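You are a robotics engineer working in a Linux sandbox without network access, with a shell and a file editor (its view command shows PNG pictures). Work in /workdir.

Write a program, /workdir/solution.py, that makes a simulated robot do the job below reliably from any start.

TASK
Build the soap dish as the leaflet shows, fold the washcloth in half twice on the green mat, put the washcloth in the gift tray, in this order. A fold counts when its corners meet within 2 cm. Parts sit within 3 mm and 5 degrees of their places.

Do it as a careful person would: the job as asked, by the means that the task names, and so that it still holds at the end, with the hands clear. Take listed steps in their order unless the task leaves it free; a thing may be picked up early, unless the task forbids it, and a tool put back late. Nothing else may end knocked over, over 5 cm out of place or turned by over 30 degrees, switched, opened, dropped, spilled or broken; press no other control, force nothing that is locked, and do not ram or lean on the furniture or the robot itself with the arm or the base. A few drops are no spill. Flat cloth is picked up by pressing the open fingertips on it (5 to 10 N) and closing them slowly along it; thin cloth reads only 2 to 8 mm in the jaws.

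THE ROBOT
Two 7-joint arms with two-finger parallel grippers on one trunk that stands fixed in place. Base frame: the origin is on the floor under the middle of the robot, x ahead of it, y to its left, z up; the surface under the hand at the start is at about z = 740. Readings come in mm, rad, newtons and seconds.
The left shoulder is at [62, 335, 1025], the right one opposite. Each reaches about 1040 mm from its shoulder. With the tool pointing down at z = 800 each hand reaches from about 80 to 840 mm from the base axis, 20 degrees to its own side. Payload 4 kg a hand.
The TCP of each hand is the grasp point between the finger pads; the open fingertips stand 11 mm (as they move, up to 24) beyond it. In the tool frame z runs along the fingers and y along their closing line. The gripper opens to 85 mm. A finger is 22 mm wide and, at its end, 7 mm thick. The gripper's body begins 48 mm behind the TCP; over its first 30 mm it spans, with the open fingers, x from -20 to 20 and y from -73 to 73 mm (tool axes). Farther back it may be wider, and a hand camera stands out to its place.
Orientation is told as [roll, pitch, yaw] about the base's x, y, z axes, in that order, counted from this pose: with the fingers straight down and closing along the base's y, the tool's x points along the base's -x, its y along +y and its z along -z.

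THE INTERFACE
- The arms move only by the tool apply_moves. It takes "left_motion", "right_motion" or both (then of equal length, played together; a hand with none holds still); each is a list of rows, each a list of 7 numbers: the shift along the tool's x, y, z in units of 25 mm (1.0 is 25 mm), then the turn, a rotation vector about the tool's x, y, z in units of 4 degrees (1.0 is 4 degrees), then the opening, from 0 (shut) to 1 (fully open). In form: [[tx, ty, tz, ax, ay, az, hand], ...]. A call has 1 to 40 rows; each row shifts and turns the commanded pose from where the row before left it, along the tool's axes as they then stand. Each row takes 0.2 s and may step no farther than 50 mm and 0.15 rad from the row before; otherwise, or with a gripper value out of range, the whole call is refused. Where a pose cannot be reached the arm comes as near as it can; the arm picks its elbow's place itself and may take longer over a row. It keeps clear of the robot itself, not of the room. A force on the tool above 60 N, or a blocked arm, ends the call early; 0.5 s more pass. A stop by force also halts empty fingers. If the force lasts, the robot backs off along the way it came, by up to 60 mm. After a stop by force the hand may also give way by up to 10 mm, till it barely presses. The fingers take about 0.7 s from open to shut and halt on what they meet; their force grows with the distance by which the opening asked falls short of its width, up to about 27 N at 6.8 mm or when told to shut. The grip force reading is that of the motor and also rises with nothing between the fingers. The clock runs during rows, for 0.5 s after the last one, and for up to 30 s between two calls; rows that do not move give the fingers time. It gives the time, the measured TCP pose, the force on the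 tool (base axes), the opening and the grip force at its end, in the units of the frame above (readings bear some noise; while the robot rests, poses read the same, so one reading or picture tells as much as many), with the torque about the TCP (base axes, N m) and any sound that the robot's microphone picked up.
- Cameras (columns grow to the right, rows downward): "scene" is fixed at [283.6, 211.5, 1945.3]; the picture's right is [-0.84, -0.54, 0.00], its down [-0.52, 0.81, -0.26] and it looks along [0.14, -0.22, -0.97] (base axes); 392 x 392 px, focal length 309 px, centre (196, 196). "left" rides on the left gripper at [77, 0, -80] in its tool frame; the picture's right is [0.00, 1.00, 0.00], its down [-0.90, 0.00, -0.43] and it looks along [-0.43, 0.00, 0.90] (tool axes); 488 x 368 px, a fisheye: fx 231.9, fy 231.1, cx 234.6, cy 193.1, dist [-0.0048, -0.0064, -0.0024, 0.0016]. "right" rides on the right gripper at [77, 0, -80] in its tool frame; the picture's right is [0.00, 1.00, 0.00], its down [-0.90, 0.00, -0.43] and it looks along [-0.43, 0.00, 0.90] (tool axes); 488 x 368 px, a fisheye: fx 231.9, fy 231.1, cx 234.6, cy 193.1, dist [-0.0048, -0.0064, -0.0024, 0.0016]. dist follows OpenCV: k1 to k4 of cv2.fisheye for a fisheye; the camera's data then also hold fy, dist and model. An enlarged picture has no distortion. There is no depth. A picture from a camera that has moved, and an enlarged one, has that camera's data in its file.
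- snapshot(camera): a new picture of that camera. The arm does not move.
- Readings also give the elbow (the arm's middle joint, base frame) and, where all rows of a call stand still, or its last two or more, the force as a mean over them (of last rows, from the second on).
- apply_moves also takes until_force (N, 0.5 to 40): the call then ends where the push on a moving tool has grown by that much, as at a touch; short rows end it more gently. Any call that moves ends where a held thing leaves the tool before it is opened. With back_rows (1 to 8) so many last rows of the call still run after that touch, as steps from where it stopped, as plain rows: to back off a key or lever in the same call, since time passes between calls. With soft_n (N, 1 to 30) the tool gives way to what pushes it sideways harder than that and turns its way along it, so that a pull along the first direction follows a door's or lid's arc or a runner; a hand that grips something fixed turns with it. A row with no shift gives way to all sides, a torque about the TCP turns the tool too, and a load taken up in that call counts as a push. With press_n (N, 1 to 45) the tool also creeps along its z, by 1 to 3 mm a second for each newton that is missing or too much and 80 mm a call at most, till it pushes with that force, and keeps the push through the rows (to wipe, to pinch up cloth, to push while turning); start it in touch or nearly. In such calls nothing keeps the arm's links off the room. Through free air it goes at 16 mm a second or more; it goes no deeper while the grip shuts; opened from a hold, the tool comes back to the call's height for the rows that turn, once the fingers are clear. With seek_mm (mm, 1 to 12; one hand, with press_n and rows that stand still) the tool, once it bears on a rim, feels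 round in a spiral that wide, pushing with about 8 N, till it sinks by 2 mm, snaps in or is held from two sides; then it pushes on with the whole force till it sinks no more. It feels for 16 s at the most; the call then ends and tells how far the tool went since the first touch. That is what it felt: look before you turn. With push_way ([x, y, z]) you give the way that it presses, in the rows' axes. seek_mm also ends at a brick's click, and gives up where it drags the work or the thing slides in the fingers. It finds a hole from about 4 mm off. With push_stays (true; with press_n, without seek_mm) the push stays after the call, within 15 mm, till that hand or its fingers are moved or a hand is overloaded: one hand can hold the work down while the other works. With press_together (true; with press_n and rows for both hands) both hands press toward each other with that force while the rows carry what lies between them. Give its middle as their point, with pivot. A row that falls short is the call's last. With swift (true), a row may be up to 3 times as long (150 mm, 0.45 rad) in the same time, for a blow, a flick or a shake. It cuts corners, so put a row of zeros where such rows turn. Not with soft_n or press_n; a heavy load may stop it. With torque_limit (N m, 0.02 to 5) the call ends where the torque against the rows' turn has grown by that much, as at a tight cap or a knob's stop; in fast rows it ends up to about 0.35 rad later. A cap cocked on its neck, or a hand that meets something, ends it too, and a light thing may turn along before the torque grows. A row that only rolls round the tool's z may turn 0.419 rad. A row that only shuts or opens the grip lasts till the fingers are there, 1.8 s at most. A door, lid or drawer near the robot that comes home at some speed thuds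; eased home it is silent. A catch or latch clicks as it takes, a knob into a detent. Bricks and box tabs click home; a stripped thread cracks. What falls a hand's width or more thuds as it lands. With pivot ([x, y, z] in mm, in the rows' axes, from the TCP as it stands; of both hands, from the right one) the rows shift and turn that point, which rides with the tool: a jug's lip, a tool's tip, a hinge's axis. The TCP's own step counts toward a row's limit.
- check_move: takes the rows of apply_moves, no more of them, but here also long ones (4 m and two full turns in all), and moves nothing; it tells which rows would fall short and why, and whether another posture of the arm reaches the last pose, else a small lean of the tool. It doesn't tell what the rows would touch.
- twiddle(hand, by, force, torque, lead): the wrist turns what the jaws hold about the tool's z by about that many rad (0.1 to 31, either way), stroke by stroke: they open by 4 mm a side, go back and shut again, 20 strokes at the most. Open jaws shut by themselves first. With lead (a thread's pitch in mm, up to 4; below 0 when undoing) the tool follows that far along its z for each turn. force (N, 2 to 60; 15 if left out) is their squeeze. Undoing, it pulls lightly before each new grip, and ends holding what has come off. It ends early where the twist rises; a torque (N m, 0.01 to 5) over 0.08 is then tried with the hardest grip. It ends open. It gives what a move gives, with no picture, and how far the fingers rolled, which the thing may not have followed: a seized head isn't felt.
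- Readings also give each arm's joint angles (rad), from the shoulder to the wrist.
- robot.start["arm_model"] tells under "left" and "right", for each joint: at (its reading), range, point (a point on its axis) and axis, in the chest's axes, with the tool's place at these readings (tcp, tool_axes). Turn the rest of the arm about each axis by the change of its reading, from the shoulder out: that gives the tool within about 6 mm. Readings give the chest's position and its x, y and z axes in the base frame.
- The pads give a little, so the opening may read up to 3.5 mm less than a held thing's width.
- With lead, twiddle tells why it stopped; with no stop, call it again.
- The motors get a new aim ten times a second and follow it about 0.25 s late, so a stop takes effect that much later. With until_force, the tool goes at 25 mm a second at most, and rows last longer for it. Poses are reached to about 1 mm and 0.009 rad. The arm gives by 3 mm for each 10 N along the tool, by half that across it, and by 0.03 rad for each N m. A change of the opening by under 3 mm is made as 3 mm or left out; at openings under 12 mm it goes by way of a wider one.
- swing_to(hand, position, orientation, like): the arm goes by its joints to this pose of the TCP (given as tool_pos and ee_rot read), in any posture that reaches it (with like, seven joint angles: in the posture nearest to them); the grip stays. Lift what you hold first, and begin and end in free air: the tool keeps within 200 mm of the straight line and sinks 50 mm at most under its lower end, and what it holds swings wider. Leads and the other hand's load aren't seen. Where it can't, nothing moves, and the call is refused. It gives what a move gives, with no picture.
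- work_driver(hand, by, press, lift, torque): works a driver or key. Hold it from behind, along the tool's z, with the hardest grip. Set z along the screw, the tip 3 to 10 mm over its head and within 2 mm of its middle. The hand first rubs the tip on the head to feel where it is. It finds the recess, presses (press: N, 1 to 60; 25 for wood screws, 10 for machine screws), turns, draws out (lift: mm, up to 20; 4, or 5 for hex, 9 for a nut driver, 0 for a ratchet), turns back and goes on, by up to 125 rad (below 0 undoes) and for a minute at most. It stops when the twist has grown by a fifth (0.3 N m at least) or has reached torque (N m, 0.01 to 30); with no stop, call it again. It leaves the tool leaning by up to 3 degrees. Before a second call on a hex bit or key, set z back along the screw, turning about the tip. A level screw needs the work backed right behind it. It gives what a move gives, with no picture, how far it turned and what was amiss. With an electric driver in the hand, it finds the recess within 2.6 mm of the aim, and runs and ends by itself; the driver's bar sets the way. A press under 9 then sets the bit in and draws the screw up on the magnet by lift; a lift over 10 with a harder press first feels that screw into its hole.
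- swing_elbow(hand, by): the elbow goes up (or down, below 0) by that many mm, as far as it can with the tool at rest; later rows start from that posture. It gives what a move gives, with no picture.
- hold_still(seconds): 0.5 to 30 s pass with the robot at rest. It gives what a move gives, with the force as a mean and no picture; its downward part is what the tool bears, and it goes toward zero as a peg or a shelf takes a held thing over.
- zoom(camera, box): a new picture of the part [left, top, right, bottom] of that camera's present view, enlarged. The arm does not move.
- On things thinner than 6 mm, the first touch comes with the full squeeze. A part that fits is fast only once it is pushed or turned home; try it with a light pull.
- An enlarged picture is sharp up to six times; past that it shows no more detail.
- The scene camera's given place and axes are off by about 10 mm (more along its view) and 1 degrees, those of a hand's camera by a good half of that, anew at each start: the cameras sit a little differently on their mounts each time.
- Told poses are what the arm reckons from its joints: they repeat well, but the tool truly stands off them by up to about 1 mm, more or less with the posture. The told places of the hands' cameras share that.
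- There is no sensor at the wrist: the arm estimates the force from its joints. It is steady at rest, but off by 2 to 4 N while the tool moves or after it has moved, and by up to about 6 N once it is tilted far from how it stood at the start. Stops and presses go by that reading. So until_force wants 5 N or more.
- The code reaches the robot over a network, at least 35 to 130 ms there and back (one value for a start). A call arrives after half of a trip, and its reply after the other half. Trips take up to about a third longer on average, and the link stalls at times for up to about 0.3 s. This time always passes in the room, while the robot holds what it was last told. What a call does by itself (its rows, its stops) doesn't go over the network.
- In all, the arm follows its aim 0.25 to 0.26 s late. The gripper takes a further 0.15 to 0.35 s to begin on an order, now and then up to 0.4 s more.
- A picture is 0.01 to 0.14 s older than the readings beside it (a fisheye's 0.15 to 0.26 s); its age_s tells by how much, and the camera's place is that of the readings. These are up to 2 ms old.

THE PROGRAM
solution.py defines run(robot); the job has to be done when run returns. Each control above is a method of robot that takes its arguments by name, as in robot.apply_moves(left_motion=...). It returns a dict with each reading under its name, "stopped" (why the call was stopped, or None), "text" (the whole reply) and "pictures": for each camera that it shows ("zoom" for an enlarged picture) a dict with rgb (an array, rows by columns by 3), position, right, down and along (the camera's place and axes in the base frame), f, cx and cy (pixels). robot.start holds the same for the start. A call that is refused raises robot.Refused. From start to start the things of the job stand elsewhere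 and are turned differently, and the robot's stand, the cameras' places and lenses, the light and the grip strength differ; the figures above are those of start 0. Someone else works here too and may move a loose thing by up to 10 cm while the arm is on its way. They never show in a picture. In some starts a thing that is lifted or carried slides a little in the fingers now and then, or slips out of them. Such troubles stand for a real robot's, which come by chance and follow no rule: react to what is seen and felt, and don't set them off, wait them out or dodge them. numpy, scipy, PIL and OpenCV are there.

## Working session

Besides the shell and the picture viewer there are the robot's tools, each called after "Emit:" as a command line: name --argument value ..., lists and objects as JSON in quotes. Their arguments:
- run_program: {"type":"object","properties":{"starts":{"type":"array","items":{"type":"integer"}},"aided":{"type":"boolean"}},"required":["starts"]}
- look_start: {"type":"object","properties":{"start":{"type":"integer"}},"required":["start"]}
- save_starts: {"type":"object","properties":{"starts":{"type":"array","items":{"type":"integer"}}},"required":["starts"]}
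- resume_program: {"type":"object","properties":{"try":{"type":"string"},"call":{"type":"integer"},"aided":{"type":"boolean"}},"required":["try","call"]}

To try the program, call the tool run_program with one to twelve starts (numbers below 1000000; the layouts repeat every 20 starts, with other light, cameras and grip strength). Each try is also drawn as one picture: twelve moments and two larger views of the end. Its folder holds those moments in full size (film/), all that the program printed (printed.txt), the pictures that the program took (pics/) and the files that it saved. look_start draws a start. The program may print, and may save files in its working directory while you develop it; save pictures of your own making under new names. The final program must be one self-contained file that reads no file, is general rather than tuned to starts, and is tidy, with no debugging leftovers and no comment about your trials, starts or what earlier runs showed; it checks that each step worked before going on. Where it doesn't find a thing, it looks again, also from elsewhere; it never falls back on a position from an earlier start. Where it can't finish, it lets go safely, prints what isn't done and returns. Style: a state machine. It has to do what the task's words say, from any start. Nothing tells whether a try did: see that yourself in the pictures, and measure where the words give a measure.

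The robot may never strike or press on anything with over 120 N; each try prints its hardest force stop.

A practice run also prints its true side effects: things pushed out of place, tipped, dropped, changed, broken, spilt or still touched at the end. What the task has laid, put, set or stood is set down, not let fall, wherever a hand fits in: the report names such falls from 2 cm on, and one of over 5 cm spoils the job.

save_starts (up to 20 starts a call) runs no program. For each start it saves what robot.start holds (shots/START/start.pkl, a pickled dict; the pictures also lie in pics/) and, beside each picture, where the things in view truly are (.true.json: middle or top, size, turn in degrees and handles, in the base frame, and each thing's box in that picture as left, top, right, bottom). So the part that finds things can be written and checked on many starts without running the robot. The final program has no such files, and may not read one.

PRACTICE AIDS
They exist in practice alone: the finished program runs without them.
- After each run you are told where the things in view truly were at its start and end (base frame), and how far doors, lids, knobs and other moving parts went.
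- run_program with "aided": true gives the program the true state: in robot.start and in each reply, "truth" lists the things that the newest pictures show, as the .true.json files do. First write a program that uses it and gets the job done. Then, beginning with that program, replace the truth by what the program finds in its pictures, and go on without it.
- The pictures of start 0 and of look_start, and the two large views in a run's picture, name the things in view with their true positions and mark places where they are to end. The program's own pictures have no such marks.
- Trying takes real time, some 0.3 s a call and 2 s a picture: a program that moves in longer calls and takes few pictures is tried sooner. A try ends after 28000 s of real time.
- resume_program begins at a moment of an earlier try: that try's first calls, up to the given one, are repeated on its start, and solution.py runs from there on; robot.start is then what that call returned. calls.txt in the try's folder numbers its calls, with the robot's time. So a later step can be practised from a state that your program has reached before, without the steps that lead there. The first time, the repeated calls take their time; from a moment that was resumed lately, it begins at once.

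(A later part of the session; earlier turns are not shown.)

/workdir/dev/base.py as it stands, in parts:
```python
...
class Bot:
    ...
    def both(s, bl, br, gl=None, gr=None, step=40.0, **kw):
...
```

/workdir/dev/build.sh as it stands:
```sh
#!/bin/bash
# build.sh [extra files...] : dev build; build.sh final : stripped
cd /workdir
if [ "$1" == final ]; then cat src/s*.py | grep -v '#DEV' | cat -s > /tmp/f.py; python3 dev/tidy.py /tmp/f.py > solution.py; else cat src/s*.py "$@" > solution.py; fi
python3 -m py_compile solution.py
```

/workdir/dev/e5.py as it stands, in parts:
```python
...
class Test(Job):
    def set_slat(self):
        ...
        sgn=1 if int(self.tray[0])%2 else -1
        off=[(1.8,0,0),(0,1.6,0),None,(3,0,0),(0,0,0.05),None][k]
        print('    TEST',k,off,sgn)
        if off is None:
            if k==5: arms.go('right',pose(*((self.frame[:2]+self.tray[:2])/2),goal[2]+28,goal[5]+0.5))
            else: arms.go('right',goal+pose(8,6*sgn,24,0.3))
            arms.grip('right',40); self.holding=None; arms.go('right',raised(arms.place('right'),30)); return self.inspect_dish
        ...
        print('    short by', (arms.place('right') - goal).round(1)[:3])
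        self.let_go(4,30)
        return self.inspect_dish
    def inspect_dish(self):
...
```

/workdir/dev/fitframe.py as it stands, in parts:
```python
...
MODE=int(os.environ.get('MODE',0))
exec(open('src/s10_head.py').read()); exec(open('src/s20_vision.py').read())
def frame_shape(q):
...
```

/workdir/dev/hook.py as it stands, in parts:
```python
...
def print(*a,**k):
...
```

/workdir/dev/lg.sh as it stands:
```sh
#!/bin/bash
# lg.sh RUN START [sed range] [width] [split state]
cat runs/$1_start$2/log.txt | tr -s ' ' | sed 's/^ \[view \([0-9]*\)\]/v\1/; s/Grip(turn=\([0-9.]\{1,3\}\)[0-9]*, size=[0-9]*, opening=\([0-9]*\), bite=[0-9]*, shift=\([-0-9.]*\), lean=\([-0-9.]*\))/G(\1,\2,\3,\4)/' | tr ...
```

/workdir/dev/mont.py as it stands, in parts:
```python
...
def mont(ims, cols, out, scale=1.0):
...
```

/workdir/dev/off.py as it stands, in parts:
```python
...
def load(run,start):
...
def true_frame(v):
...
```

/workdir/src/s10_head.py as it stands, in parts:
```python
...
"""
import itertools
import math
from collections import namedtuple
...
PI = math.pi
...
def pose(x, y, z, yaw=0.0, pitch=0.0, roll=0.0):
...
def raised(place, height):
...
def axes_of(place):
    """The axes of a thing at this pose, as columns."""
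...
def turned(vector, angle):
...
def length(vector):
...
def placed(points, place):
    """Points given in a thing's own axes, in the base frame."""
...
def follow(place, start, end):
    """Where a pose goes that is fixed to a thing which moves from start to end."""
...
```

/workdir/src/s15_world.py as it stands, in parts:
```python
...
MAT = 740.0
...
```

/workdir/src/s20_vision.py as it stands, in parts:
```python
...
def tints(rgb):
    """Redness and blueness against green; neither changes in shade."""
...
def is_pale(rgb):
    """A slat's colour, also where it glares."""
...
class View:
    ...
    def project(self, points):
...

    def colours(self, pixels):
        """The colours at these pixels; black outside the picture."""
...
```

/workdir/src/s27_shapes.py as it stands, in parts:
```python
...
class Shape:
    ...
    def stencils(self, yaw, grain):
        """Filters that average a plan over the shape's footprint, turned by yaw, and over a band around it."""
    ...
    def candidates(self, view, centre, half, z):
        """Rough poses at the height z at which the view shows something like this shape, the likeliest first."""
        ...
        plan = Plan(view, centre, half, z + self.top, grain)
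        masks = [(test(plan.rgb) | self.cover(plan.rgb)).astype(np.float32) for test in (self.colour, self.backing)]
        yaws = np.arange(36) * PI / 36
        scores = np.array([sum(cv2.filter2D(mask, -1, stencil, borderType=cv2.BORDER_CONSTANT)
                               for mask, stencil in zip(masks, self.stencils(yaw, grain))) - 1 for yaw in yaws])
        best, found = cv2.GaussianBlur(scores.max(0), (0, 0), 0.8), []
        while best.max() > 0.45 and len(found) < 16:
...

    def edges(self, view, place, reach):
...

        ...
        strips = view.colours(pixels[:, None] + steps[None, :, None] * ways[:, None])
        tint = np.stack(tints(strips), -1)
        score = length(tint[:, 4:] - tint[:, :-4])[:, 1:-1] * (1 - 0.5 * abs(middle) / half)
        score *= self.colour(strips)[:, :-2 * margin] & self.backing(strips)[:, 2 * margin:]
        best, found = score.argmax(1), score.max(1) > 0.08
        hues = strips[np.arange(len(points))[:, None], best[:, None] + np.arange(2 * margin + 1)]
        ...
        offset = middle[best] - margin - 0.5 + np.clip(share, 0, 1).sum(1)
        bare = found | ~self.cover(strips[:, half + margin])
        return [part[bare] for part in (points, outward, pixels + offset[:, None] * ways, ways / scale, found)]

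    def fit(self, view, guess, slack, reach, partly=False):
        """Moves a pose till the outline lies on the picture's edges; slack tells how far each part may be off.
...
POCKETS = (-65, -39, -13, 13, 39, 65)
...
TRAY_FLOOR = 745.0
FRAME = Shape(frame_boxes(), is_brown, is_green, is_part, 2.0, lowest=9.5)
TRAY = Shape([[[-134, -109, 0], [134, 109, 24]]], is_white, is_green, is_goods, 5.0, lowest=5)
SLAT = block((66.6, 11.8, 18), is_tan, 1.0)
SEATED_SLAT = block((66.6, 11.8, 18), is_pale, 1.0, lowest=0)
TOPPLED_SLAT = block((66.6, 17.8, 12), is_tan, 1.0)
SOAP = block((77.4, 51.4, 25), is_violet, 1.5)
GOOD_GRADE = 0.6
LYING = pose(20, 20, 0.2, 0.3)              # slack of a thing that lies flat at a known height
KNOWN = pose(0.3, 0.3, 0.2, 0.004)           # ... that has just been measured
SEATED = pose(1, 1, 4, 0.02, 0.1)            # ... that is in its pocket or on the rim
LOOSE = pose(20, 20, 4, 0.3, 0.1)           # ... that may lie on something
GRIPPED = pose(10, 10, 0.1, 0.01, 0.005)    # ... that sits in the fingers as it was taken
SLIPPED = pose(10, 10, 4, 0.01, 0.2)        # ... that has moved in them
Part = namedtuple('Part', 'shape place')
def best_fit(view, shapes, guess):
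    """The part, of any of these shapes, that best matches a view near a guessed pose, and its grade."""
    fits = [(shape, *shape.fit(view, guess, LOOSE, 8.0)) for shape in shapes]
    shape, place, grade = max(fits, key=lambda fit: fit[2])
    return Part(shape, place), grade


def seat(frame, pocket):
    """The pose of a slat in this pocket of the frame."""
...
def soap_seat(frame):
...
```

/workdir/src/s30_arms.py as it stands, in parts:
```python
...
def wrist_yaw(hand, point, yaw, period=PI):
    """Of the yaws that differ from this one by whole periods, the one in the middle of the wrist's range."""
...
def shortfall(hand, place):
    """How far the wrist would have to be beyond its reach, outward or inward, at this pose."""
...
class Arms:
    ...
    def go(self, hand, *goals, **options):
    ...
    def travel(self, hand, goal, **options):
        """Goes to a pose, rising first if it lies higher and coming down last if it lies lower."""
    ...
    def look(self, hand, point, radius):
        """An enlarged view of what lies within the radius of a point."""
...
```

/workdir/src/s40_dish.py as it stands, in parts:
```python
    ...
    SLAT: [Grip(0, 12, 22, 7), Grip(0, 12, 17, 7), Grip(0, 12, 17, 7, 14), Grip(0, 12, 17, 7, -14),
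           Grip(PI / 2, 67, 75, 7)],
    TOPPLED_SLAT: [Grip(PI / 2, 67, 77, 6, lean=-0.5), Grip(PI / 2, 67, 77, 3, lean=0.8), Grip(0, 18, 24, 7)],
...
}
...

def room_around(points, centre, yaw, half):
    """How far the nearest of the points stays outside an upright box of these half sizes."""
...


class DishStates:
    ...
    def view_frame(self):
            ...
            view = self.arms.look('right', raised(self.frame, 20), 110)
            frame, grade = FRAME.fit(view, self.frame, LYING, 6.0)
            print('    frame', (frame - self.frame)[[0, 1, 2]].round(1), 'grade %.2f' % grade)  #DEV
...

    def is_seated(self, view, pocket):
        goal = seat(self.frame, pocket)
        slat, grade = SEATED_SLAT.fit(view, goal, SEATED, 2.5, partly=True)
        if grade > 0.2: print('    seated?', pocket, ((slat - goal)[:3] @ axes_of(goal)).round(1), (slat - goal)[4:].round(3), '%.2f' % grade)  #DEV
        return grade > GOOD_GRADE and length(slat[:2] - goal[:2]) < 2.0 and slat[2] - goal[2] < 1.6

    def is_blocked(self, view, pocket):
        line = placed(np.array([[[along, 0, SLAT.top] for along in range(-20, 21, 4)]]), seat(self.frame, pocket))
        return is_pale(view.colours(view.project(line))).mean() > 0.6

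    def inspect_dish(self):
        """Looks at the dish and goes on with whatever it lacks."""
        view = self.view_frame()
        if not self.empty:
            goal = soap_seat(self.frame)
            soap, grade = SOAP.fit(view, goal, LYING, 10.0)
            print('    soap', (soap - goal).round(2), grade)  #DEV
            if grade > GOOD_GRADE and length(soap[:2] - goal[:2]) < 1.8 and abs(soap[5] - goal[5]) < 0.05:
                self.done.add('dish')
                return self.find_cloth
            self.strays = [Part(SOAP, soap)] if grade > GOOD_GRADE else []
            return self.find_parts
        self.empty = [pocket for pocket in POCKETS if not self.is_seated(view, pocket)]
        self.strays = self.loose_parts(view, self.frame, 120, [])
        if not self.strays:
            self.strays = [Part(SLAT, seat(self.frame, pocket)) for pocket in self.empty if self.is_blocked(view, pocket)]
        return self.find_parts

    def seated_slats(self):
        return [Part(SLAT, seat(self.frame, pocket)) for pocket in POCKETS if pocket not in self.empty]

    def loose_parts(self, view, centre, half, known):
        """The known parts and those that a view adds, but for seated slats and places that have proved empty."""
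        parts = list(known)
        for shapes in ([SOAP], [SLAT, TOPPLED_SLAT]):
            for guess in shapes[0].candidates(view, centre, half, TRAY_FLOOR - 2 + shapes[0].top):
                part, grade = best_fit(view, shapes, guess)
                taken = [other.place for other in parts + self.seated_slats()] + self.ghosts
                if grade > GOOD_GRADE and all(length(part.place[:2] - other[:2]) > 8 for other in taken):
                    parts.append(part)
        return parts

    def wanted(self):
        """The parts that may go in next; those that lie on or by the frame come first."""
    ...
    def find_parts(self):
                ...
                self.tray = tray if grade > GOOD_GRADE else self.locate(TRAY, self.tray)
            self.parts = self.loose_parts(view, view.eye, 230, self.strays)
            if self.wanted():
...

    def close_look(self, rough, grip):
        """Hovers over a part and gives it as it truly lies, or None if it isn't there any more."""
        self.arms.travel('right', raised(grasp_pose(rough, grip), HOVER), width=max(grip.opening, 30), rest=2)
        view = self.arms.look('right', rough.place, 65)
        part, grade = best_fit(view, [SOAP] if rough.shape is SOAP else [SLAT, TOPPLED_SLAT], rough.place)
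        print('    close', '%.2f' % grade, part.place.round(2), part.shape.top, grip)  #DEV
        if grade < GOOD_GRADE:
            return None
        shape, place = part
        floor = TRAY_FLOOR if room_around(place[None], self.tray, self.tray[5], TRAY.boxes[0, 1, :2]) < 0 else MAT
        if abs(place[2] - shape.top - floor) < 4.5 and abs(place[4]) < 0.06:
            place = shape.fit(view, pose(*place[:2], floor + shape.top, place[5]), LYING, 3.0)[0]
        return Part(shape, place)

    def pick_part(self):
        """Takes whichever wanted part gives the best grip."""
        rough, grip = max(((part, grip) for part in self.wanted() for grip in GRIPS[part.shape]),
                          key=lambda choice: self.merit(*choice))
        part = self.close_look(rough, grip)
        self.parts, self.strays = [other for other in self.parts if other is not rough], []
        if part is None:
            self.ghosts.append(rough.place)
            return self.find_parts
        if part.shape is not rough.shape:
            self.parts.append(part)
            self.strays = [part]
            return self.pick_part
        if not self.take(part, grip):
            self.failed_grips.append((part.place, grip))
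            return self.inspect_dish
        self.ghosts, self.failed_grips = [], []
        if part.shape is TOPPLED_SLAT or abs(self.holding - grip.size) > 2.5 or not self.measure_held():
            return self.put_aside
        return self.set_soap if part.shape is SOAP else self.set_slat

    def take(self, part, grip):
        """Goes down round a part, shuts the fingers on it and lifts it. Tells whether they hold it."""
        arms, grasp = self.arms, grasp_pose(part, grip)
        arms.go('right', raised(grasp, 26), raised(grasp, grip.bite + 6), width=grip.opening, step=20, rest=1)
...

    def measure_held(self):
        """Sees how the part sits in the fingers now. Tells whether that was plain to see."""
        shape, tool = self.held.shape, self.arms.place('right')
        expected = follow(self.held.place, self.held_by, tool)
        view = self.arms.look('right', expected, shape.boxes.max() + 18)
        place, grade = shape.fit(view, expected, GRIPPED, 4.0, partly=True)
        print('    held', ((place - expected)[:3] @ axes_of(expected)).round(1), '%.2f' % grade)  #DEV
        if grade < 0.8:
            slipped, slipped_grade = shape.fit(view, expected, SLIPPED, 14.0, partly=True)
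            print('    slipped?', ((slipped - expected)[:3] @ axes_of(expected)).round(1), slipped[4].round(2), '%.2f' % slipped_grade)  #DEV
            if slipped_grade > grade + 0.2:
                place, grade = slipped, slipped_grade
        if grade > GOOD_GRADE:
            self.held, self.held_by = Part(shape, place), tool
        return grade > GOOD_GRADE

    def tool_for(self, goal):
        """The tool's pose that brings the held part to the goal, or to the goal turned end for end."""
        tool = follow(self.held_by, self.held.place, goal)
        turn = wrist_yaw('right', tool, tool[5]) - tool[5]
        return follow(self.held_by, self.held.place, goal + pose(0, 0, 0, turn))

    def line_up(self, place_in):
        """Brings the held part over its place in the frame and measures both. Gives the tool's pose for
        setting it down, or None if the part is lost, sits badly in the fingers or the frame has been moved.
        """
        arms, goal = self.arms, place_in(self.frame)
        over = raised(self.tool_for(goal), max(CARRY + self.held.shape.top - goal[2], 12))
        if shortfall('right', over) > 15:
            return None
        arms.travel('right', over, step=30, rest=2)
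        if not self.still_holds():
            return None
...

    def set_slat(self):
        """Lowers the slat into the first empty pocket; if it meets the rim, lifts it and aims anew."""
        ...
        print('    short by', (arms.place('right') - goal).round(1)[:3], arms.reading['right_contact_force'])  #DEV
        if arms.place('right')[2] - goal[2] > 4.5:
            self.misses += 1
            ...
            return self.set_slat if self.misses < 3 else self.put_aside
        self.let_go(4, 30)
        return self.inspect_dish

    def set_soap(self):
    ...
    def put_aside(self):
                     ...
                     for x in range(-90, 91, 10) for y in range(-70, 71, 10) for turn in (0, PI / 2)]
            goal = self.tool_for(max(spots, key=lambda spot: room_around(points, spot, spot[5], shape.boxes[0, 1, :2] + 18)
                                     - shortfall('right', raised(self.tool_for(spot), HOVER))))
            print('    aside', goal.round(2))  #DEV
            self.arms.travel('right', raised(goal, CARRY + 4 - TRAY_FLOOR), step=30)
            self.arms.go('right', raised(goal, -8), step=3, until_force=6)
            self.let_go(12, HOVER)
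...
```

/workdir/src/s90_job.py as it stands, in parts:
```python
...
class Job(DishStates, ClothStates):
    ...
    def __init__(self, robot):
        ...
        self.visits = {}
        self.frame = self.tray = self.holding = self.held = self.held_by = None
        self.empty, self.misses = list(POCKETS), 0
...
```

View /workdir/v/a.png

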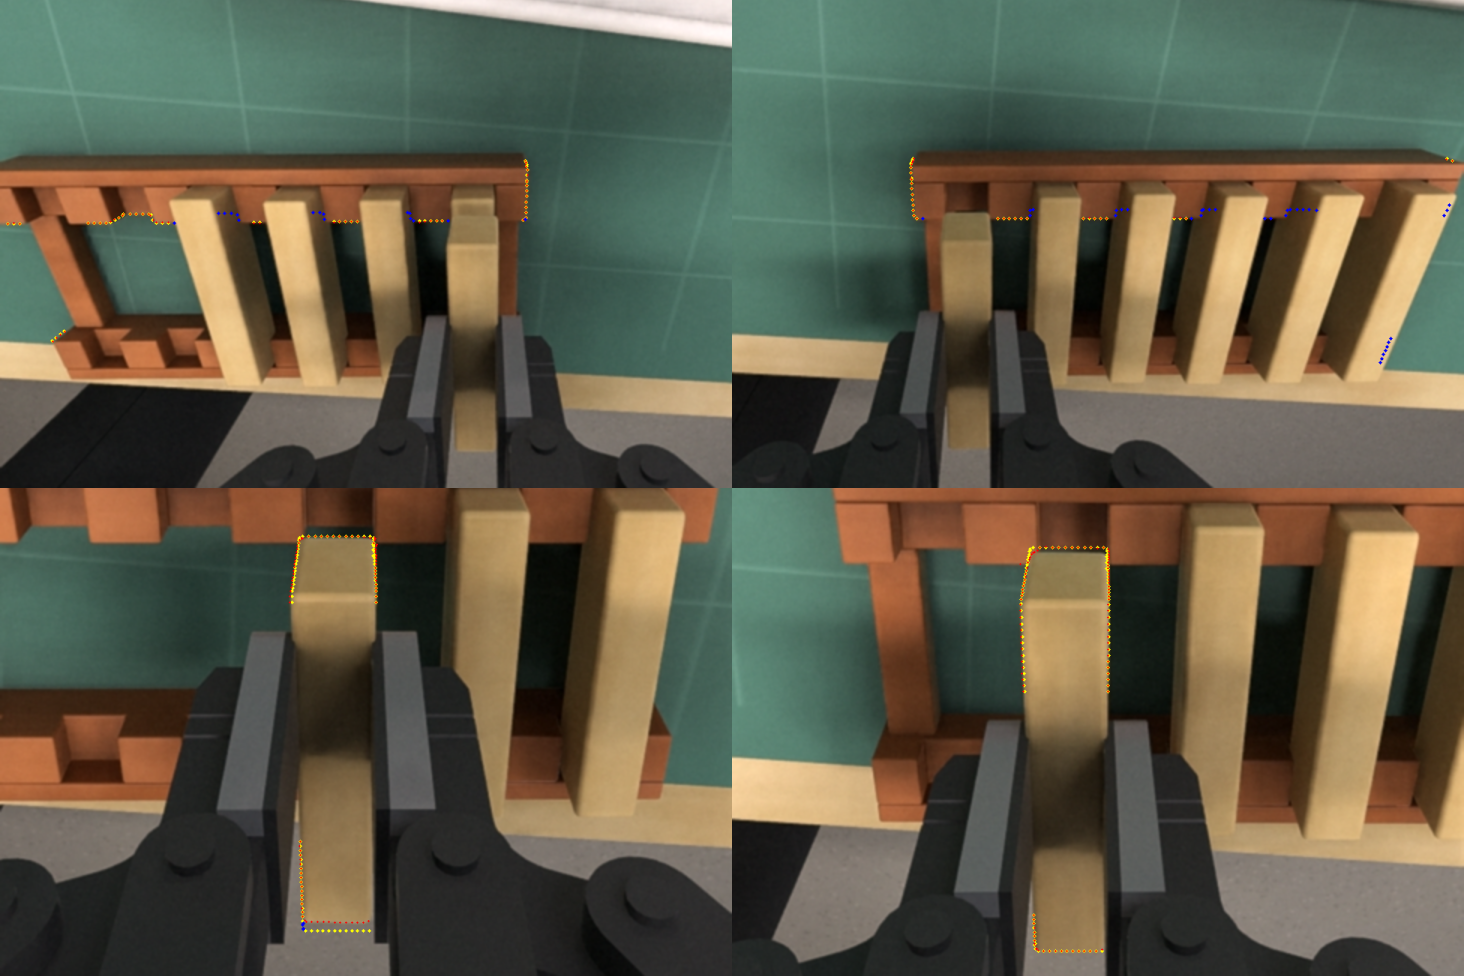

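```bash
cd /workdir; python3 - <<'E'
p='src/s10_head.py'; s=open(p).read()
s=s.replace("import itertools\n","import copy\nimport itertools\n")
open(p,'w').write(s)

p='src/s20_vision.py'; s=open(p).read()
s=s.replace('''    def colours(self, pixels):''','''    def without(self, parts):
        """This view with the parts blanked out."""
        hidden = np.zeros(self.rgb.shape[:2], np.uint8)
        for shape, place in parts:
            corners = placed(shape.points + 1.5 * np.sign(shape.points), place)
            cv2.fillConvexPoly(hidden, cv2.convexHull(self.project(corners).round().astype(np.int32)), 1)
        view = copy.copy(self)
        view.rgb = np.where(hidden[..., None], np.float32('nan'), self.rgb)
        return view

    def colours(self, pixels):''')
open(p,'w').write(s)

p='src/s27_shapes.py'; s=open(p).read()
s=s.replace('''        masks = [(test(plan.rgb) | self.cover(plan.rgb)).astype(np.float32) for test in (self.colour, self.backing)]
        yaws = np.arange(36) * PI / 36
        scores = np.array([sum(cv2.filter2D(mask, -1, stencil, borderType=cv2.BORDER_CONSTANT)
                               for mask, stencil in zip(masks, self.stencils(yaw, grain))) - 1 for yaw in yaws])
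''','''        blank = np.isnan(plan.rgb[..., 0])
        masks = [np.where(blank, 0.6, test(plan.rgb) | self.cover(plan.rgb)).astype(np.float32)
                 for test in (self.colour, self.backing)]
        yaws = np.arange(36) * PI / 36
        scores = np.array([sum(cv2.filter2D(mask, -1, stencil, borderType=cv2.BORDER_CONSTANT)
                               for mask, stencil in zip(masks, self.stencils(yaw, grain))) - 1 for yaw in yaws])
        scores *= cv2.blur(self.colour(plan.rgb).astype(np.float32), (7, 7)) + self.cover(plan.rgb) + (self.top > 15) > 0.1
''')
s=s.replace('''        scores *= cv2.blur(self.colour(plan.rgb).astype(np.float32), (7, 7)) + self.cover(plan.rgb) + (self.top > 15) > 0.1
''','')
s=s.replace('''        tint = np.stack(tints(strips), -1)
''','''        blank = ndimage.maximum_filter1d(np.isnan(strips[..., 0]), 2 * margin + 1)[:, margin:-margin]
        strips = np.nan_to_num(strips)
        tint = np.stack(tints(strips), -1)
''')
s=s.replace("& self.backing(strips)[:, 2 * margin:]\n","& self.backing(strips)[:, 2 * margin:] & ~blank\n")
s=s.replace("bare = found | ~self.cover(strips[:, half + margin])","bare = found | ~(self.cover(strips[:, half]) | blank[:, half - margin])")
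s=s.replace('''    fits = [(shape, *shape.fit(view, guess, LOOSE, 8.0)) for shape in shapes]
    shape, place, grade = max(fits, key=lambda fit: fit[2])
    return Part(shape, place), grade
''','''    fits = [(shape, *shape.fit(view, guess, LOOSE, 8.0)) for shape in shapes]
    return max(((Part(shape, place), grade * (place[2] - shape.top > MAT - 9)) for shape, place, grade in fits),
               key=lambda fit: fit[1])
''')
s=s.replace("SEATED = pose(1, 1, 4, 0.02, 0.1)            # ... that is in its pocket or on the rim\n","")
open(p,'w').write(s)

p='src/s40_dish.py'; s=open(p).read()
a=s.index("    def is_seated("); b=s.index("    def wanted(")
s=s[:a]+'''    def is_seated(self, view, pocket):
        goal = seat(self.frame, pocket)
        slat, grade = SEATED_SLAT.fit(view, goal, LYING, 2.5, partly=True)
        print('    seated?', pocket, ((slat - goal)[:3] @ axes_of(goal)).round(1), (slat - goal)[5].round(3), '%.2f' % grade)  #DEV
        return grade > 0.4 and length(slat[:2] - goal[:2]) < 2.2 and abs(slat[5] - goal[5]) < 0.05

    def is_blocked(self, view, pocket):
        line = placed(np.array([[[along, 0, SLAT.top] for along in range(-20, 21, 4)]]), seat(self.frame, pocket))
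        return is_pale(view.colours(view.project(line))).mean() > 0.6

    def inspect_dish(self):
        """Looks at the dish and goes on with whatever it lacks."""
        view = self.view_frame()
        if self.just_set is not None and self.is_seated(view, self.just_set):
            self.empty.remove(self.just_set)
        self.just_set = None
        if self.empty:
            self.strays = self.loose_parts(view, self.frame, 120, (MAT + 3, MAT + 24), [])
            blocked = [Part(SLAT, seat(self.frame, pocket)) for pocket in self.empty if self.is_blocked(view, pocket)]
            self.strays = self.strays or blocked
            return self.find_parts
        goal = soap_seat(self.frame)
        soap, grade = SOAP.fit(view, goal, LYING, 10.0)
        print('    soap', (soap - goal).round(2), grade)  #DEV
        if grade > GOOD_GRADE and length(soap[:2] - goal[:2]) < 1.8 and abs(soap[5] - goal[5]) < 0.05:
            self.done.add('dish')
            return self.find_cloth
        self.strays = [Part(SOAP, soap)] if grade > GOOD_GRADE else []
        return self.find_parts

    def seated_slats(self):
        return [Part(SLAT, seat(self.frame, pocket)) for pocket in POCKETS if pocket not in self.empty]

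    def loose_parts(self, view, centre, half, floors, known):
        """The known parts and those that a view adds, but for seated slats and places that have proved empty."""
        parts = list(known)
        for floor, shapes in itertools.product(floors, ([SOAP], [SLAT, TOPPLED_SLAT])):
            rest = view.without(parts + self.seated_slats() * (SOAP not in shapes))
            for guess in shapes[0].candidates(rest, centre, half, floor + shapes[0].top):
                part, grade = best_fit(rest, shapes, guess)
                taken = [other.place for other in parts] + self.ghosts
                if grade > GOOD_GRADE and all(length(part.place[:2] - other[:2]) > 8 for other in taken):
                    parts.append(part)
        return parts

'''+s[b:]
s=s.replace("self.loose_parts(view, view.eye, 230, self.strays)","self.loose_parts(view, view.eye, 230, [MAT + 3], self.strays)")
a=s.index("    def close_look("); b=s.index("    def take(")
s=s[:a]+'''    def close_look(self, rough, grip):
        """Hovers over a part. Gives it as it truly lies, or None if it isn't there any more, and whether it lies flat."""
        self.arms.travel('right', raised(grasp_pose(rough, grip), HOVER), width=max(grip.opening, 30), rest=2)
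        view = self.arms.look('right', rough.place, 65)
        if rough.shape is SOAP:
            (shape, place), grade = best_fit(view, [SOAP], rough.place)
        else:
            (shape, place), grade = best_fit(view.without(self.seated_slats()), [SLAT, TOPPLED_SLAT], rough.place)
        print('    close', '%.2f' % grade, place.round(2), shape.top, grip)  #DEV
        if grade < 0.45:
            return None, False
        floor = TRAY_FLOOR if room_around(place[None], self.tray, self.tray[5], TRAY.boxes[0, 1, :2]) < 0 else MAT
        if abs(place[2] - shape.top - floor) < 5 and abs(place[4]) < 0.08 and grade > GOOD_GRADE:
            return Part(shape, shape.fit(view, pose(*place[:2], floor + shape.top, place[5]), LYING, 3.0)[0]), True
        return Part(shape, pose(*place[:3], place[5])), False

    def pick_part(self):
        """Takes whichever wanted part gives the best grip."""
        rough, grip = max(((part, grip) for part in self.wanted() for grip in GRIPS[part.shape]),
                          key=lambda choice: self.merit(*choice))
        part, flat = self.close_look(rough, grip)
        self.parts, self.strays = [other for other in self.parts if other is not rough], []
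        if part is None:
            self.ghosts.append(rough.place)
            return self.find_parts
        if part.shape is not rough.shape and flat:
            self.parts.append(part)
            self.strays = [part]
            return self.pick_part
        if not self.take(Part(rough.shape, part.place), grip):
            self.failed_grips.append((part.place, grip))
            return self.inspect_dish
        self.ghosts, self.failed_grips = [], []
        if not flat or part.shape is TOPPLED_SLAT or abs(self.holding - grip.size) > 2.5:
            return self.put_aside
        return self.set_soap if part.shape is SOAP else self.set_slat

'''+s[b:]
a=s.index("    def measure_held("); b=s.index("    def set_slat(")
s=s[:a]+'''    def measure_held(self):
        """The held part's pose as the camera sees it, or None if that isn't plain to see."""
        shape, tool = self.held.shape, self.arms.place('right')
        expected = follow(self.held.place, self.held_by, tool)
        view = self.arms.look('right', expected, shape.boxes.max() + 18)
        place, grade = shape.fit(view, expected, GRIPPED, 4.0, partly=True)
        print('    held', ((place - expected)[:3] @ axes_of(expected)).round(1), '%.2f' % grade)  #DEV
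        if grade < 0.75:
            slipped, slipped_grade = shape.fit(view, expected, SLIPPED, 14.0, partly=True)
            print('    slipped?', ((slipped - expected)[:3] @ axes_of(expected)).round(1), slipped[4].round(2), '%.2f' % slipped_grade)  #DEV
            if slipped_grade > grade + 0.2:
                place, grade = slipped, slipped_grade
        return place if grade > GOOD_GRADE else None

    def line_up(self, place_in):
        """Brings the held part over its place in the frame and measures both. Gives the tool's pose for
        setting it down, or None if the part is lost, sits badly in the fingers or the frame has been moved.
        """
        arms, goal = self.arms, place_in(self.frame)
        over = raised(tool_for(self.held_by, self.held.place, goal), max(CARRY + self.held.shape.top - goal[2], 12))
        if shortfall('right', over) > 15:
            return None
        arms.travel('right', over, step=30, rest=2)
        held = self.measure_held() if self.still_holds() else None
        if held is None:
            return None
        view = arms.look('right', (2 * goal + self.frame) / 3, 95).without(self.seated_slats() + [(self.held.shape, held)])
        frame, grade = FRAME.fit(view, self.frame, KNOWN, 2.0, partly=True)
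        print('    frame', (frame - self.frame)[[0, 1, 2]].round(1), 'grade %.2f' % grade)  #DEV
        return tool_for(arms.place('right'), held, place_in(frame)) if grade > 0.5 else None

'''+s[b:]
s=s.replace('''def room_around(''','''def tool_for(tool, part, goal):
    """The right tool's pose that brings a part which it holds to the goal, or to the goal turned end for end."""
    moved = follow(tool, part, goal)
    return follow(tool, part, goal + pose(0, 0, 0, wrist_yaw('right', moved, moved[5]) - moved[5]))


def room_around(''')
s=s.replace("if arms.place('right')[2] - goal[2] > 4.5:","if arms.place('right')[2] - goal[2] > (2.5 if self.misses < 2 else 4.5):")
s=s.replace('''        self.let_go(4, 30)
''','''        self.let_go(4, 30)
        self.just_set = pocket
''')
s=s.replace('''            goal = self.tool_for(max(spots, key=lambda spot: room_around(points, spot, spot[5], shape.boxes[0, 1, :2] + 18)
                                     - shortfall('right', raised(self.tool_for(spot), HOVER))))
''','''            tools = [tool_for(self.held_by, self.held.place, spot) for spot in spots]
            goal = tools[np.argmax([room_around(points, spot, spot[5], shape.boxes[0, 1, :2] + 18)
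                                    - shortfall('right', raised(tool, HOVER)) for spot, tool in zip(spots, tools)])]
''')
s=s.replace("raised(goal, -8), step=3, until_force=6","raised(goal, -10), step=3, until_force=6")
s=s.replace("           Grip(PI / 2, 67, 75, 7)],","           Grip(PI / 2, 67, 75, 7), Grip(0, 12, 26, 13)],")
s=s.replace('''            frame, grade = FRAME.fit(view, self.frame, LYING, 6.0)''','''            frame, grade = FRAME.fit(view.without(self.seated_slats()), self.frame, LYING, 6.0)''')
open(p,'w').write(s)
p='src/s90_job.py'; s=open(p).read()
s=s.replace("self.held_by = None","self.held_by = self.just_set = None")
open(p,'w').write(s)
E
cat > /tmp/a.py <<'E'
import sys; sys.path.insert(0,'dev')
from off import *
import re,time
for s in (2,5,8,9):
    g=load('015',s); L=open(f'runs/015_start{s}/log.txt').read()
    idx=[int(m) for m in re.findall(r'inspect_dish [\d.]+\n(?:.*!!.*\n)*\s+\[view (\d+)\]',L)]
    for i in idx[:14]:
        v=g(i); f=true_frame(v); j=Job.__new__(Job); j.frame=f; j.ghosts=[]
        S=[t for t in v.truth if t['name']=='wooden slat' and length(np.array(t['centre'][:2])-f[:2])<115]
        seated=[pk for pk in POCKETS if any(length(np.array(t['centre'])-seat(f,pk)[:3])<2.5 for t in S)]
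        j.empty=[p for p in POCKETS if p not in seated]
        j.frame,q=FRAME.fit(v.without(j.seated_slats()),f,LYING,6.0)
        t0=time.time(); P=j.loose_parts(v,f,120,(MAT+3,MAT+24),[]); t0=time.time()-t0
        stray=[(t['centre'],t['yaw'],t['tilt']) for t in S if all(length(np.array(t['centre'])-seat(f,pk)[:3])>=2.5 for pk in POCKETS)]
        import io,contextlib
        with contextlib.redirect_stdout(io.StringIO()): ok=[j.is_seated(v,p) for p in seated]
        if P or stray or not all(ok) or q<0.85: print(s,i,'%.2f'%q,len(seated),all(ok),'%.1fs'%t0,stray,[(p.shape.top,p.place) for p in P])
    idx=[int(m) for m in re.findall(r'set_slat [\d.]+\n(?:.*!!.*\n)*\s+\[view (\d+)\]',L)]
    Q=[]
    for i in idx[:20]:
        v=g(i); f=true_frame(v); f,_=FRAME.fit(v,f,LYING,3.0)
        S=[Part(SLAT,pose(*t['centre'],math.radians(t['yaw']))) for t in v.truth if t['name']=='wooden slat']
        Q.append((FRAME.fit(v.without(S),f,KNOWN,2.0,True)[1],FRAME.fit(v.without(S),f+pose(8,20,0,0.05),KNOWN,2.0,True)[1]))
    print(np.array(Q).T)
E
python3 /tmp/a.py
```

```text
2 36 0.93 2 True 0.5s [([419.0, -332.0, 766.0], -165.0, 0)] [(np.float64(9.0), array([ 419.88, -332.55,  765.18,    0.  ,   -0.  ,    0.26]))]
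[[0.97 0.98 0.99 0.98 0.98 0.98 1.   0.96 0.96 1.   0.93 0.96 1.   1.   1.   0.96 1.   0.96 0.96 1.  ]
 [0.   0.   0.   0.   0.   0.   0.   0.   0.   0.   0.   0.   0.   0.   0.   0.   0.   0.   0.   0.  ]]
5 14 0.74 1 True 0.4s [] []
5 30 0.74 1 True 0.4s [] []
5 46 0.74 1 True 0.4s [] []
5 62 0.94 1 True 0.5s [] [(np.float64(6.0), array([ 459.89, -112.19,  750.67,    0.  ,    0.09,    1.63]))]
5 88 0.74 1 True 0.4s [] []
5 98 0.94 0 True 0.4s [] [(np.float64(6.0), array([457.92, -84.26, 747.97,   0.  ,   0.27,   1.62]))]
5 106 0.74 1 True 0.5s [] [(np.float64(6.0), array([ 459.23, -112.28,  752.23,    0.  ,    0.08,    1.62]))]
[[0.97 0.97 0.97 0.98 0.98 0.99 0.98 0.98 0.97 0.97 0.97 0.97 0.97 0.98 0.97 0.97 0.98 0.98 0.95 0.98]
 [0.   0.   0.   0.   0.   0.   0.   0.   0.   0.   0.   0.   0.   0.   0.   0.   0.   0.   0.   0.  ]]
8 14 0.75 1 True 0.5s [] []
8 43 0.75 1 True 0.5s [] []
8 53 0.75 1 True 0.5s [] []
8 69 0.74 1 True 0.5s [] []
8 75 0.74 1 True 0.5s [] []
8 95 1.00 1 True 0.5s [] [(np.float64(6.0), array([ 343.47, -353.5 ,  775.9 ,    0.  ,   -0.07,    0.09]))]
[[0.94 0.94 0.95 0.94 0.96 0.94 0.96 0.94 0.98 0.94 0.94 0.94 0.96 0.97 0.94 0.96 0.95 0.96 0.93 0.95]
 [0.   0.   0.   0.   0.   0.   0.   0.   0.   0.   0.   0.   0.   0.   0.   0.   0.   0.   0.   0.  ]]
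9 8 1.00 0 True 0.5s [] [(np.float64(9.0), array([ 311.49, -233.18,  743.19,    0.  ,   -0.14,    1.52]))]
9 16 1.00 1 True 0.5s [] [(np.float64(9.0), array([ 311.51, -234.42,  743.02,    0.  ,   -0.13,    1.52]))]
9 24 1.00 2 True 0.5s [] [(np.float64(9.0), array([ 310.54, -233.11,  741.72,    0.  ,   -0.1 ,    1.53]))]
9 36 0.99 2 True 0.5s [] [(np.float64(9.0), array([ 312.07, -232.68,  743.78,    0.  ,   -0.11,    1.53]))]
9 48 0.99 2 True 0.5s [] [(np.float64(9.0), array([ 311.94, -234.65,  743.9 ,    0.  ,   -0.14,    1.52]))]
9 54 0.99 2 True 0.5s [([414.0, -240.0, 759.0], 173.0, 112)] [(np.float64(6.0), array([ 416.24, -237.98,  754.59,    0.  ,   -0.17,   -0.05])), (np.float64(9.0), array([ 312.17, -235.57,  744.06,    0.  ,   -0.14,    1.51]))]
9 66 0.99 2 True 0.5s [([414.0, -240.0, 759.0], 173.0, 112)] [(np.float64(6.0), array([ 416.35, -237.84,  754.83,    0.  ,   -0.18,   -0.06])), (np.float64(9.0), array([ 312.66, -234.4 ,  745.08,    0.  ,   -0.14,    1.52]))]
9 78 0.99 2 True 0.5s [([414.0, -240.0, 759.0], 173.0, 112)] [(np.float64(6.0), array([ 416.14, -237.71,  754.18,    0.  ,   -0.18,   -0.06])), (np.float64(9.0), array([ 311.68, -234.47,  743.19,    0.  ,   -0.13,    1.52]))]
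9 90 1.00 2 True 0.5s [([415.0, -240.0, 759.0], 173.0, 112)] [(np.float64(6.0), array([ 415.91, -238.  ,  755.42,    0.  ,   -0.21,   -0.07])), (np.float64(9.0), array([ 309.8 , -225.86,  740.68,    0.  ,   -0.13,    1.51]))]
9 102 0.99 2 True 0.5s [([415.0, -240.0, 759.0], 173.0, 112)] [(np.float64(6.0), array([ 416.32, -237.87,  754.53,    0.  ,   -0.17,   -0.06]))]
9 114 0.99 2 True 0.5s [([415.0, -240.0, 759.0], 173.0, 112)] [(np.float64(6.0), array([ 415.77, -237.64,  754.61,    0.  ,   -0.18,   -0.06])), (np.float64(9.0), array([ 310.6 , -235.93,  741.97,    0.  ,   -0.08,    1.55]))]
9 126 0.99 2 True 0.5s [([415.0, -240.0, 759.0], 173.0, 112)] [(np.float64(6.0), array([ 415.82, -237.87,  754.97,    0.  ,   -0.21,   -0.07]))]
9 136 0.99 2 True 0.5s [([415.0, -240.0, 759.0], 173.0, 112)] [(np.float64(6.0), array([ 416.27, -237.69,  754.31,    0.  ,   -0.18,   -0.06]))]
[[0.95 0.97 0.94 0.94 0.93 0.96 0.93 0.93 0.93 0.92 0.95 0.94 0.92 0.94 0.92 0.93 0.92 0.91 0.92 0.93]
 [0.12 0.2  0.22 0.22 0.2  0.21 0.21 0.2  0.17 0.16 0.17 0.18 0.15 0.16 0.14 0.12 0.11 0.16 0.16 0.12]]
```

```bash
cd /workdir; python3 - <<'E'
p='src/s40_dish.py'; s=open(p).read()
s=s.replace('''        if self.just_set is not None and self.is_seated(view, self.just_set):
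            self.empty.remove(self.just_set)
        self.just_set = None
        if self.empty:
            self.strays = self.loose_parts(view, self.frame, 120, (MAT + 3, MAT + 24), [])
            blocked = [Part(SLAT, seat(self.frame, pocket)) for pocket in self.empty if self.is_blocked(view, pocket)]
            self.strays = self.strays or blocked
            return self.find_parts
''','''        if self.just_set is not None and self.is_seated(view, self.just_set):
            self.empty.remove(self.just_set)
        self.just_set = None
        if self.empty:
            blocked = [pocket for pocket in self.empty if self.is_blocked(view, pocket)]
            self.empty.sort(key=lambda pocket: (pocket in blocked, pocket))
            self.strays = (self.loose_parts(view, self.frame, 120, (MAT + 3, MAT + 24), [])
                           or [Part(SLAT, seat(self.frame, pocket)) for pocket in blocked])
            return self.find_parts
''')
s=s.replace('''                taken = [other.place for other in parts] + self.ghosts
                if grade > GOOD_GRADE and all(length(part.place[:2] - other[:2]) > 8 for other in taken):
''','''                taken = [other.place for other in parts] + self.ghosts
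                if grade > GOOD_GRADE and all(length(part.place[:2] - other[:2]) > 12 for other in taken):
''')
s=s.replace("        self.ghosts, self.failed_grips = [], []\n","        self.failed_grips = []\n")
open(p,'w').write(s)
E
dev/lg.sh 015 9 '5,8' 900; python3 - <<'E'
import sys; sys.path.insert(0,'dev')
from off import *
g=load('015',9)
mont([g(i).file for i in (54,56,8)],3,'v/a.png',0.9)
E
```

```text
inspect_dish 143.4|v36| frame [ 0.9 -0.4 0. ] grade 0.98| seated? -65 [-0.1 0.6 -0.4] [0.01 0. ] 0.92| seated? -39 [ 0.1 -0.8 3.3] [-0.03 -0. ] 0.87| seated? 65 [ 0. 0.2 -1.3] [-0. -0.] 0.37| TRUE [([-66, 0, 19], 0), ([-39, 0, 19], 0)]|find_parts 146.2|v37| tray [-0.3 0.3] grade 1.00| parts 7|pick_part 149.1|v38| close 0.44 [ 301.07 -277.92 726.77 0. -0.4 0.84] 9.0 G(1.5,77,0.0,-0.5)|find_parts 152.5|v39| tray [-0.1 -0.1] grade 1.00| parts 6|pick_part 155.2|v40| close 1.00 [ 615.85 -213.44 752.75 0. -0.01 0.02] 9.0 G(0,22,0.0,0.0)| take 0.5 12.0|v41| held [ 0.1 1.4 -0. ] 0.93|set_slat 163.9|v42| frame [-0.1 0.4 0. ] grade 0.85|v43| held [0.5 0. 0. ] 0.88| correction [ -0.94 0.2 -27.32 -0. 0.01 -0.01]| short by [ 1.4 0. 18.2] [-1.4, 1.3, 2.2]|set_slat 170.7|v44| frame [-0.3 0.4 0.1] grade 0.88|v45| held [-0.3 -0.2 0. ] 0.86| correction [ 0.22 0.08 -26.49 -0. 0.01 0.01]| short by [ 0.5 -0.
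inspect_dish 188.5|v48| frame [-0. 0.3 -0. ] grade 0.98| seated? -65 [-0.1 0.6 -0.5] [0. 0.01] 0.90| seated? -39 [-0. -1. 3.3] [-0.03 -0. ] 0.87| seated? 65 [ 0. 0.1 -1.1] [-0.01 -0. ] 0.35| TRUE [([-66, 0, 19], 0), ([-40, -1, 19], 0)]|find_parts 191.1|v49| tray [-0.2 0.2] grade 1.00| parts 8|pick_part 194.0|v50| close 0.50 [ 310.09 -217.28 746.36 0. -0.03 1.57] 6.0 G(0,22,0.0,0.0)|find_parts 198.6|v51| tray [ 0.4 -0.2] grade 1.00| parts 6|pick_part 202.5|v52| close 1.00 [ 567.31 -214.11 752.84 0. -0.01 0.01] 9.0 G(0,22,0.0,0.0)| take -0.5 12.0|v53| held [-0.4 0.7 -0. ] 1.00|set_slat 210.9| !! stopped in row 10 (right hand): the held thing left the tool; the commanded pose is now the measured one| LOST 0.0|put_aside 213.3
inspect_dish 213.3|v54| frame [ 0.1 -0. -0. ] grade 0.96| seated? -65 [-0.1 0.7 -0.7] [0.01 0.01] 0.89| seated? -39 [-0. -0.9 3. ] [-0.03 -0. ] 0.87| seated? 65 [ 0. 0.2 -1.7] [-0.01 -0. ] 0.32| TRUE [([62, -14, 19], 112), ([-66, 0, 19], 0), ([-40, 0, 19], 0)]|find_parts 214.9|v55| tray [0.1 0.3] grade 1.00| parts 9|pick_part 217.9|v56| close 0.50 [ 310.26 -217.48 746.61 0. -0.04 1.57] 6.0 G(0,22,0.0,0.0)|find_parts 222.5|v57| tray [-0. -0.3] grade 1.00| parts 5|pick_part 226.4|v58| close 1.00 [ 542.7 -285.43 752.75 0. -0.02 0.02] 9.0 G(0,22,0.0,0.0)| take -0.2 12.0|v59| held [ 0.1 0.6 -0. ] 1.00|set_slat 234.6|v60| frame [0. 0.2 0. ] grade 0.89|v61| held [ 0.4 -0. 0. ] 0.89| correction [ -0.01 0.54 -25.29 0. -0. -0.01]| short by [ 0.8 -0.3 17.9] [0.0, 0.1, 2.5]|set_slat 240.3|v62| frame [-0.1 0.2 0. ] grade 0.86|v63| held [0.1 0.2 0. ] 0.87| correction [ 0.64 0.3 -26.9 0.01 0. 0. ]| sho
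inspect_dish 259.6|v66| frame [0.3 0. 0. ] grade 0.94| seated? -65 [-0.1 0.6 -0.4] [0.01 0. ] 0.92| seated? -39 [-0. -0.9 3.2] [-0.02 -0. ] 0.90| seated? 65 [ 0. 0.2 -1.3] [-0. -0.] 0.33| TRUE [([62, -14, 19], 112), ([-66, 1, 19], 0), ([-40, 0, 19], 0)]|find_parts 264.0|v67| tray [0. 0.1] grade 1.00| parts 8|pick_part 266.9|v68| close 0.29 [ 292.75 -214.8 722.37 0. -0.06 1.48] 9.0 G(1.5,77,0.0,-0.5)|find_parts 270.3|v69| tray [ 0. -0.5] grade 1.00| parts 6|pick_part 273.1|v70| close 0.79 [ 539.68 -244.2 751.87 0. 0.01 1.58] 9.0 G(0,22,0.0,0.0)| take 0.1 12.0|v71| held [-1. -1. -0.] 0.79| slipped? [ 1.8 -1.1 7. ] 0.28 0.89|set_slat 283.7|v72| frame [-0.1 0.2 0. ] grade 0.90|v73| held [ 0.9 0.3 -0. ] 0.51| slipped? [5.1 0.4 4.5] -0.03 0.86| correction [ -4.11 0.73 -30.08 0.01 -0.03 0. ]| short by [ 1.7 0.2 19.5] [-1.2, -0.6, 3.2]|set_slat 291.9|v74| frame [-0.2 0.2 0. ] grade 0.85|v75| hel
```

View /workdir/v/a.png

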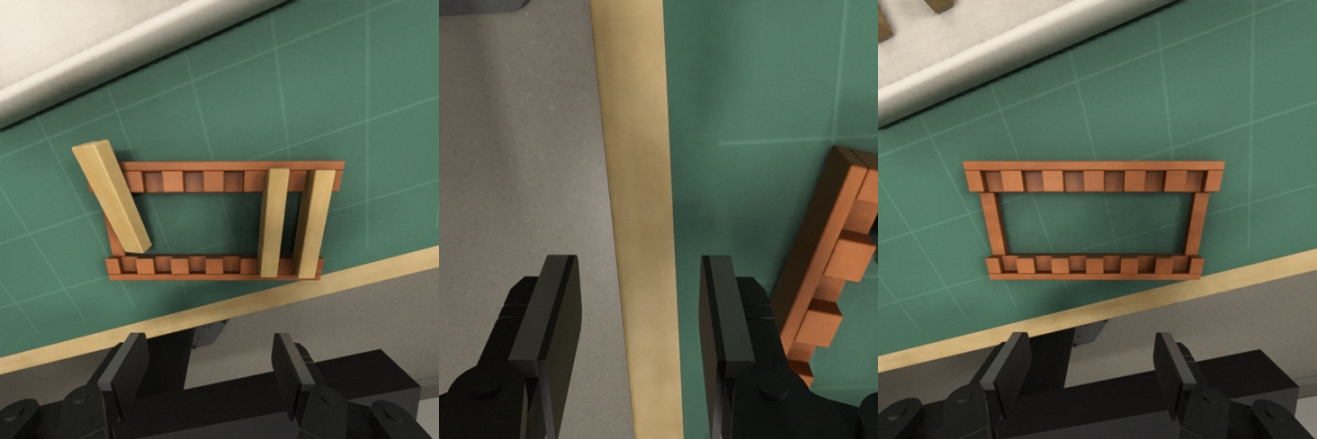

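```bash
cd /workdir; sed -i 's/        if grade < 0.45:/        if grade < 0.55:/' src/s40_dish.py; python3 - <<'E'
p='dev/e5.py'; s=open(p).read()
s=s.replace("self.let_go(4,30)\n","self.let_go(4,30); self.just_set=self.empty[0]\n")
s=s.replace("off=[(1.8,0,0),(0,1.6,0),None,(3,0,0),(0,0,0.05),None][k]","off=[None,(0,2.8,0),(4,0,0),(0,0,0.08),None,None][k]")
s=s.replace("if k==5: arms","if k==0: arms")
s=s.replace("else: arms.go('right',goal+pose(8,6*sgn,24,0.3))","else: arms.go('right',goal+pose(*turned([5,(12 if k==4 else -30)*sgn],goal[5]),26,0.5*sgn))")
open(p,'w').write(s)
E
dev/build.sh dev/hook.py dev/e5.py
```

```text
(no output)
```

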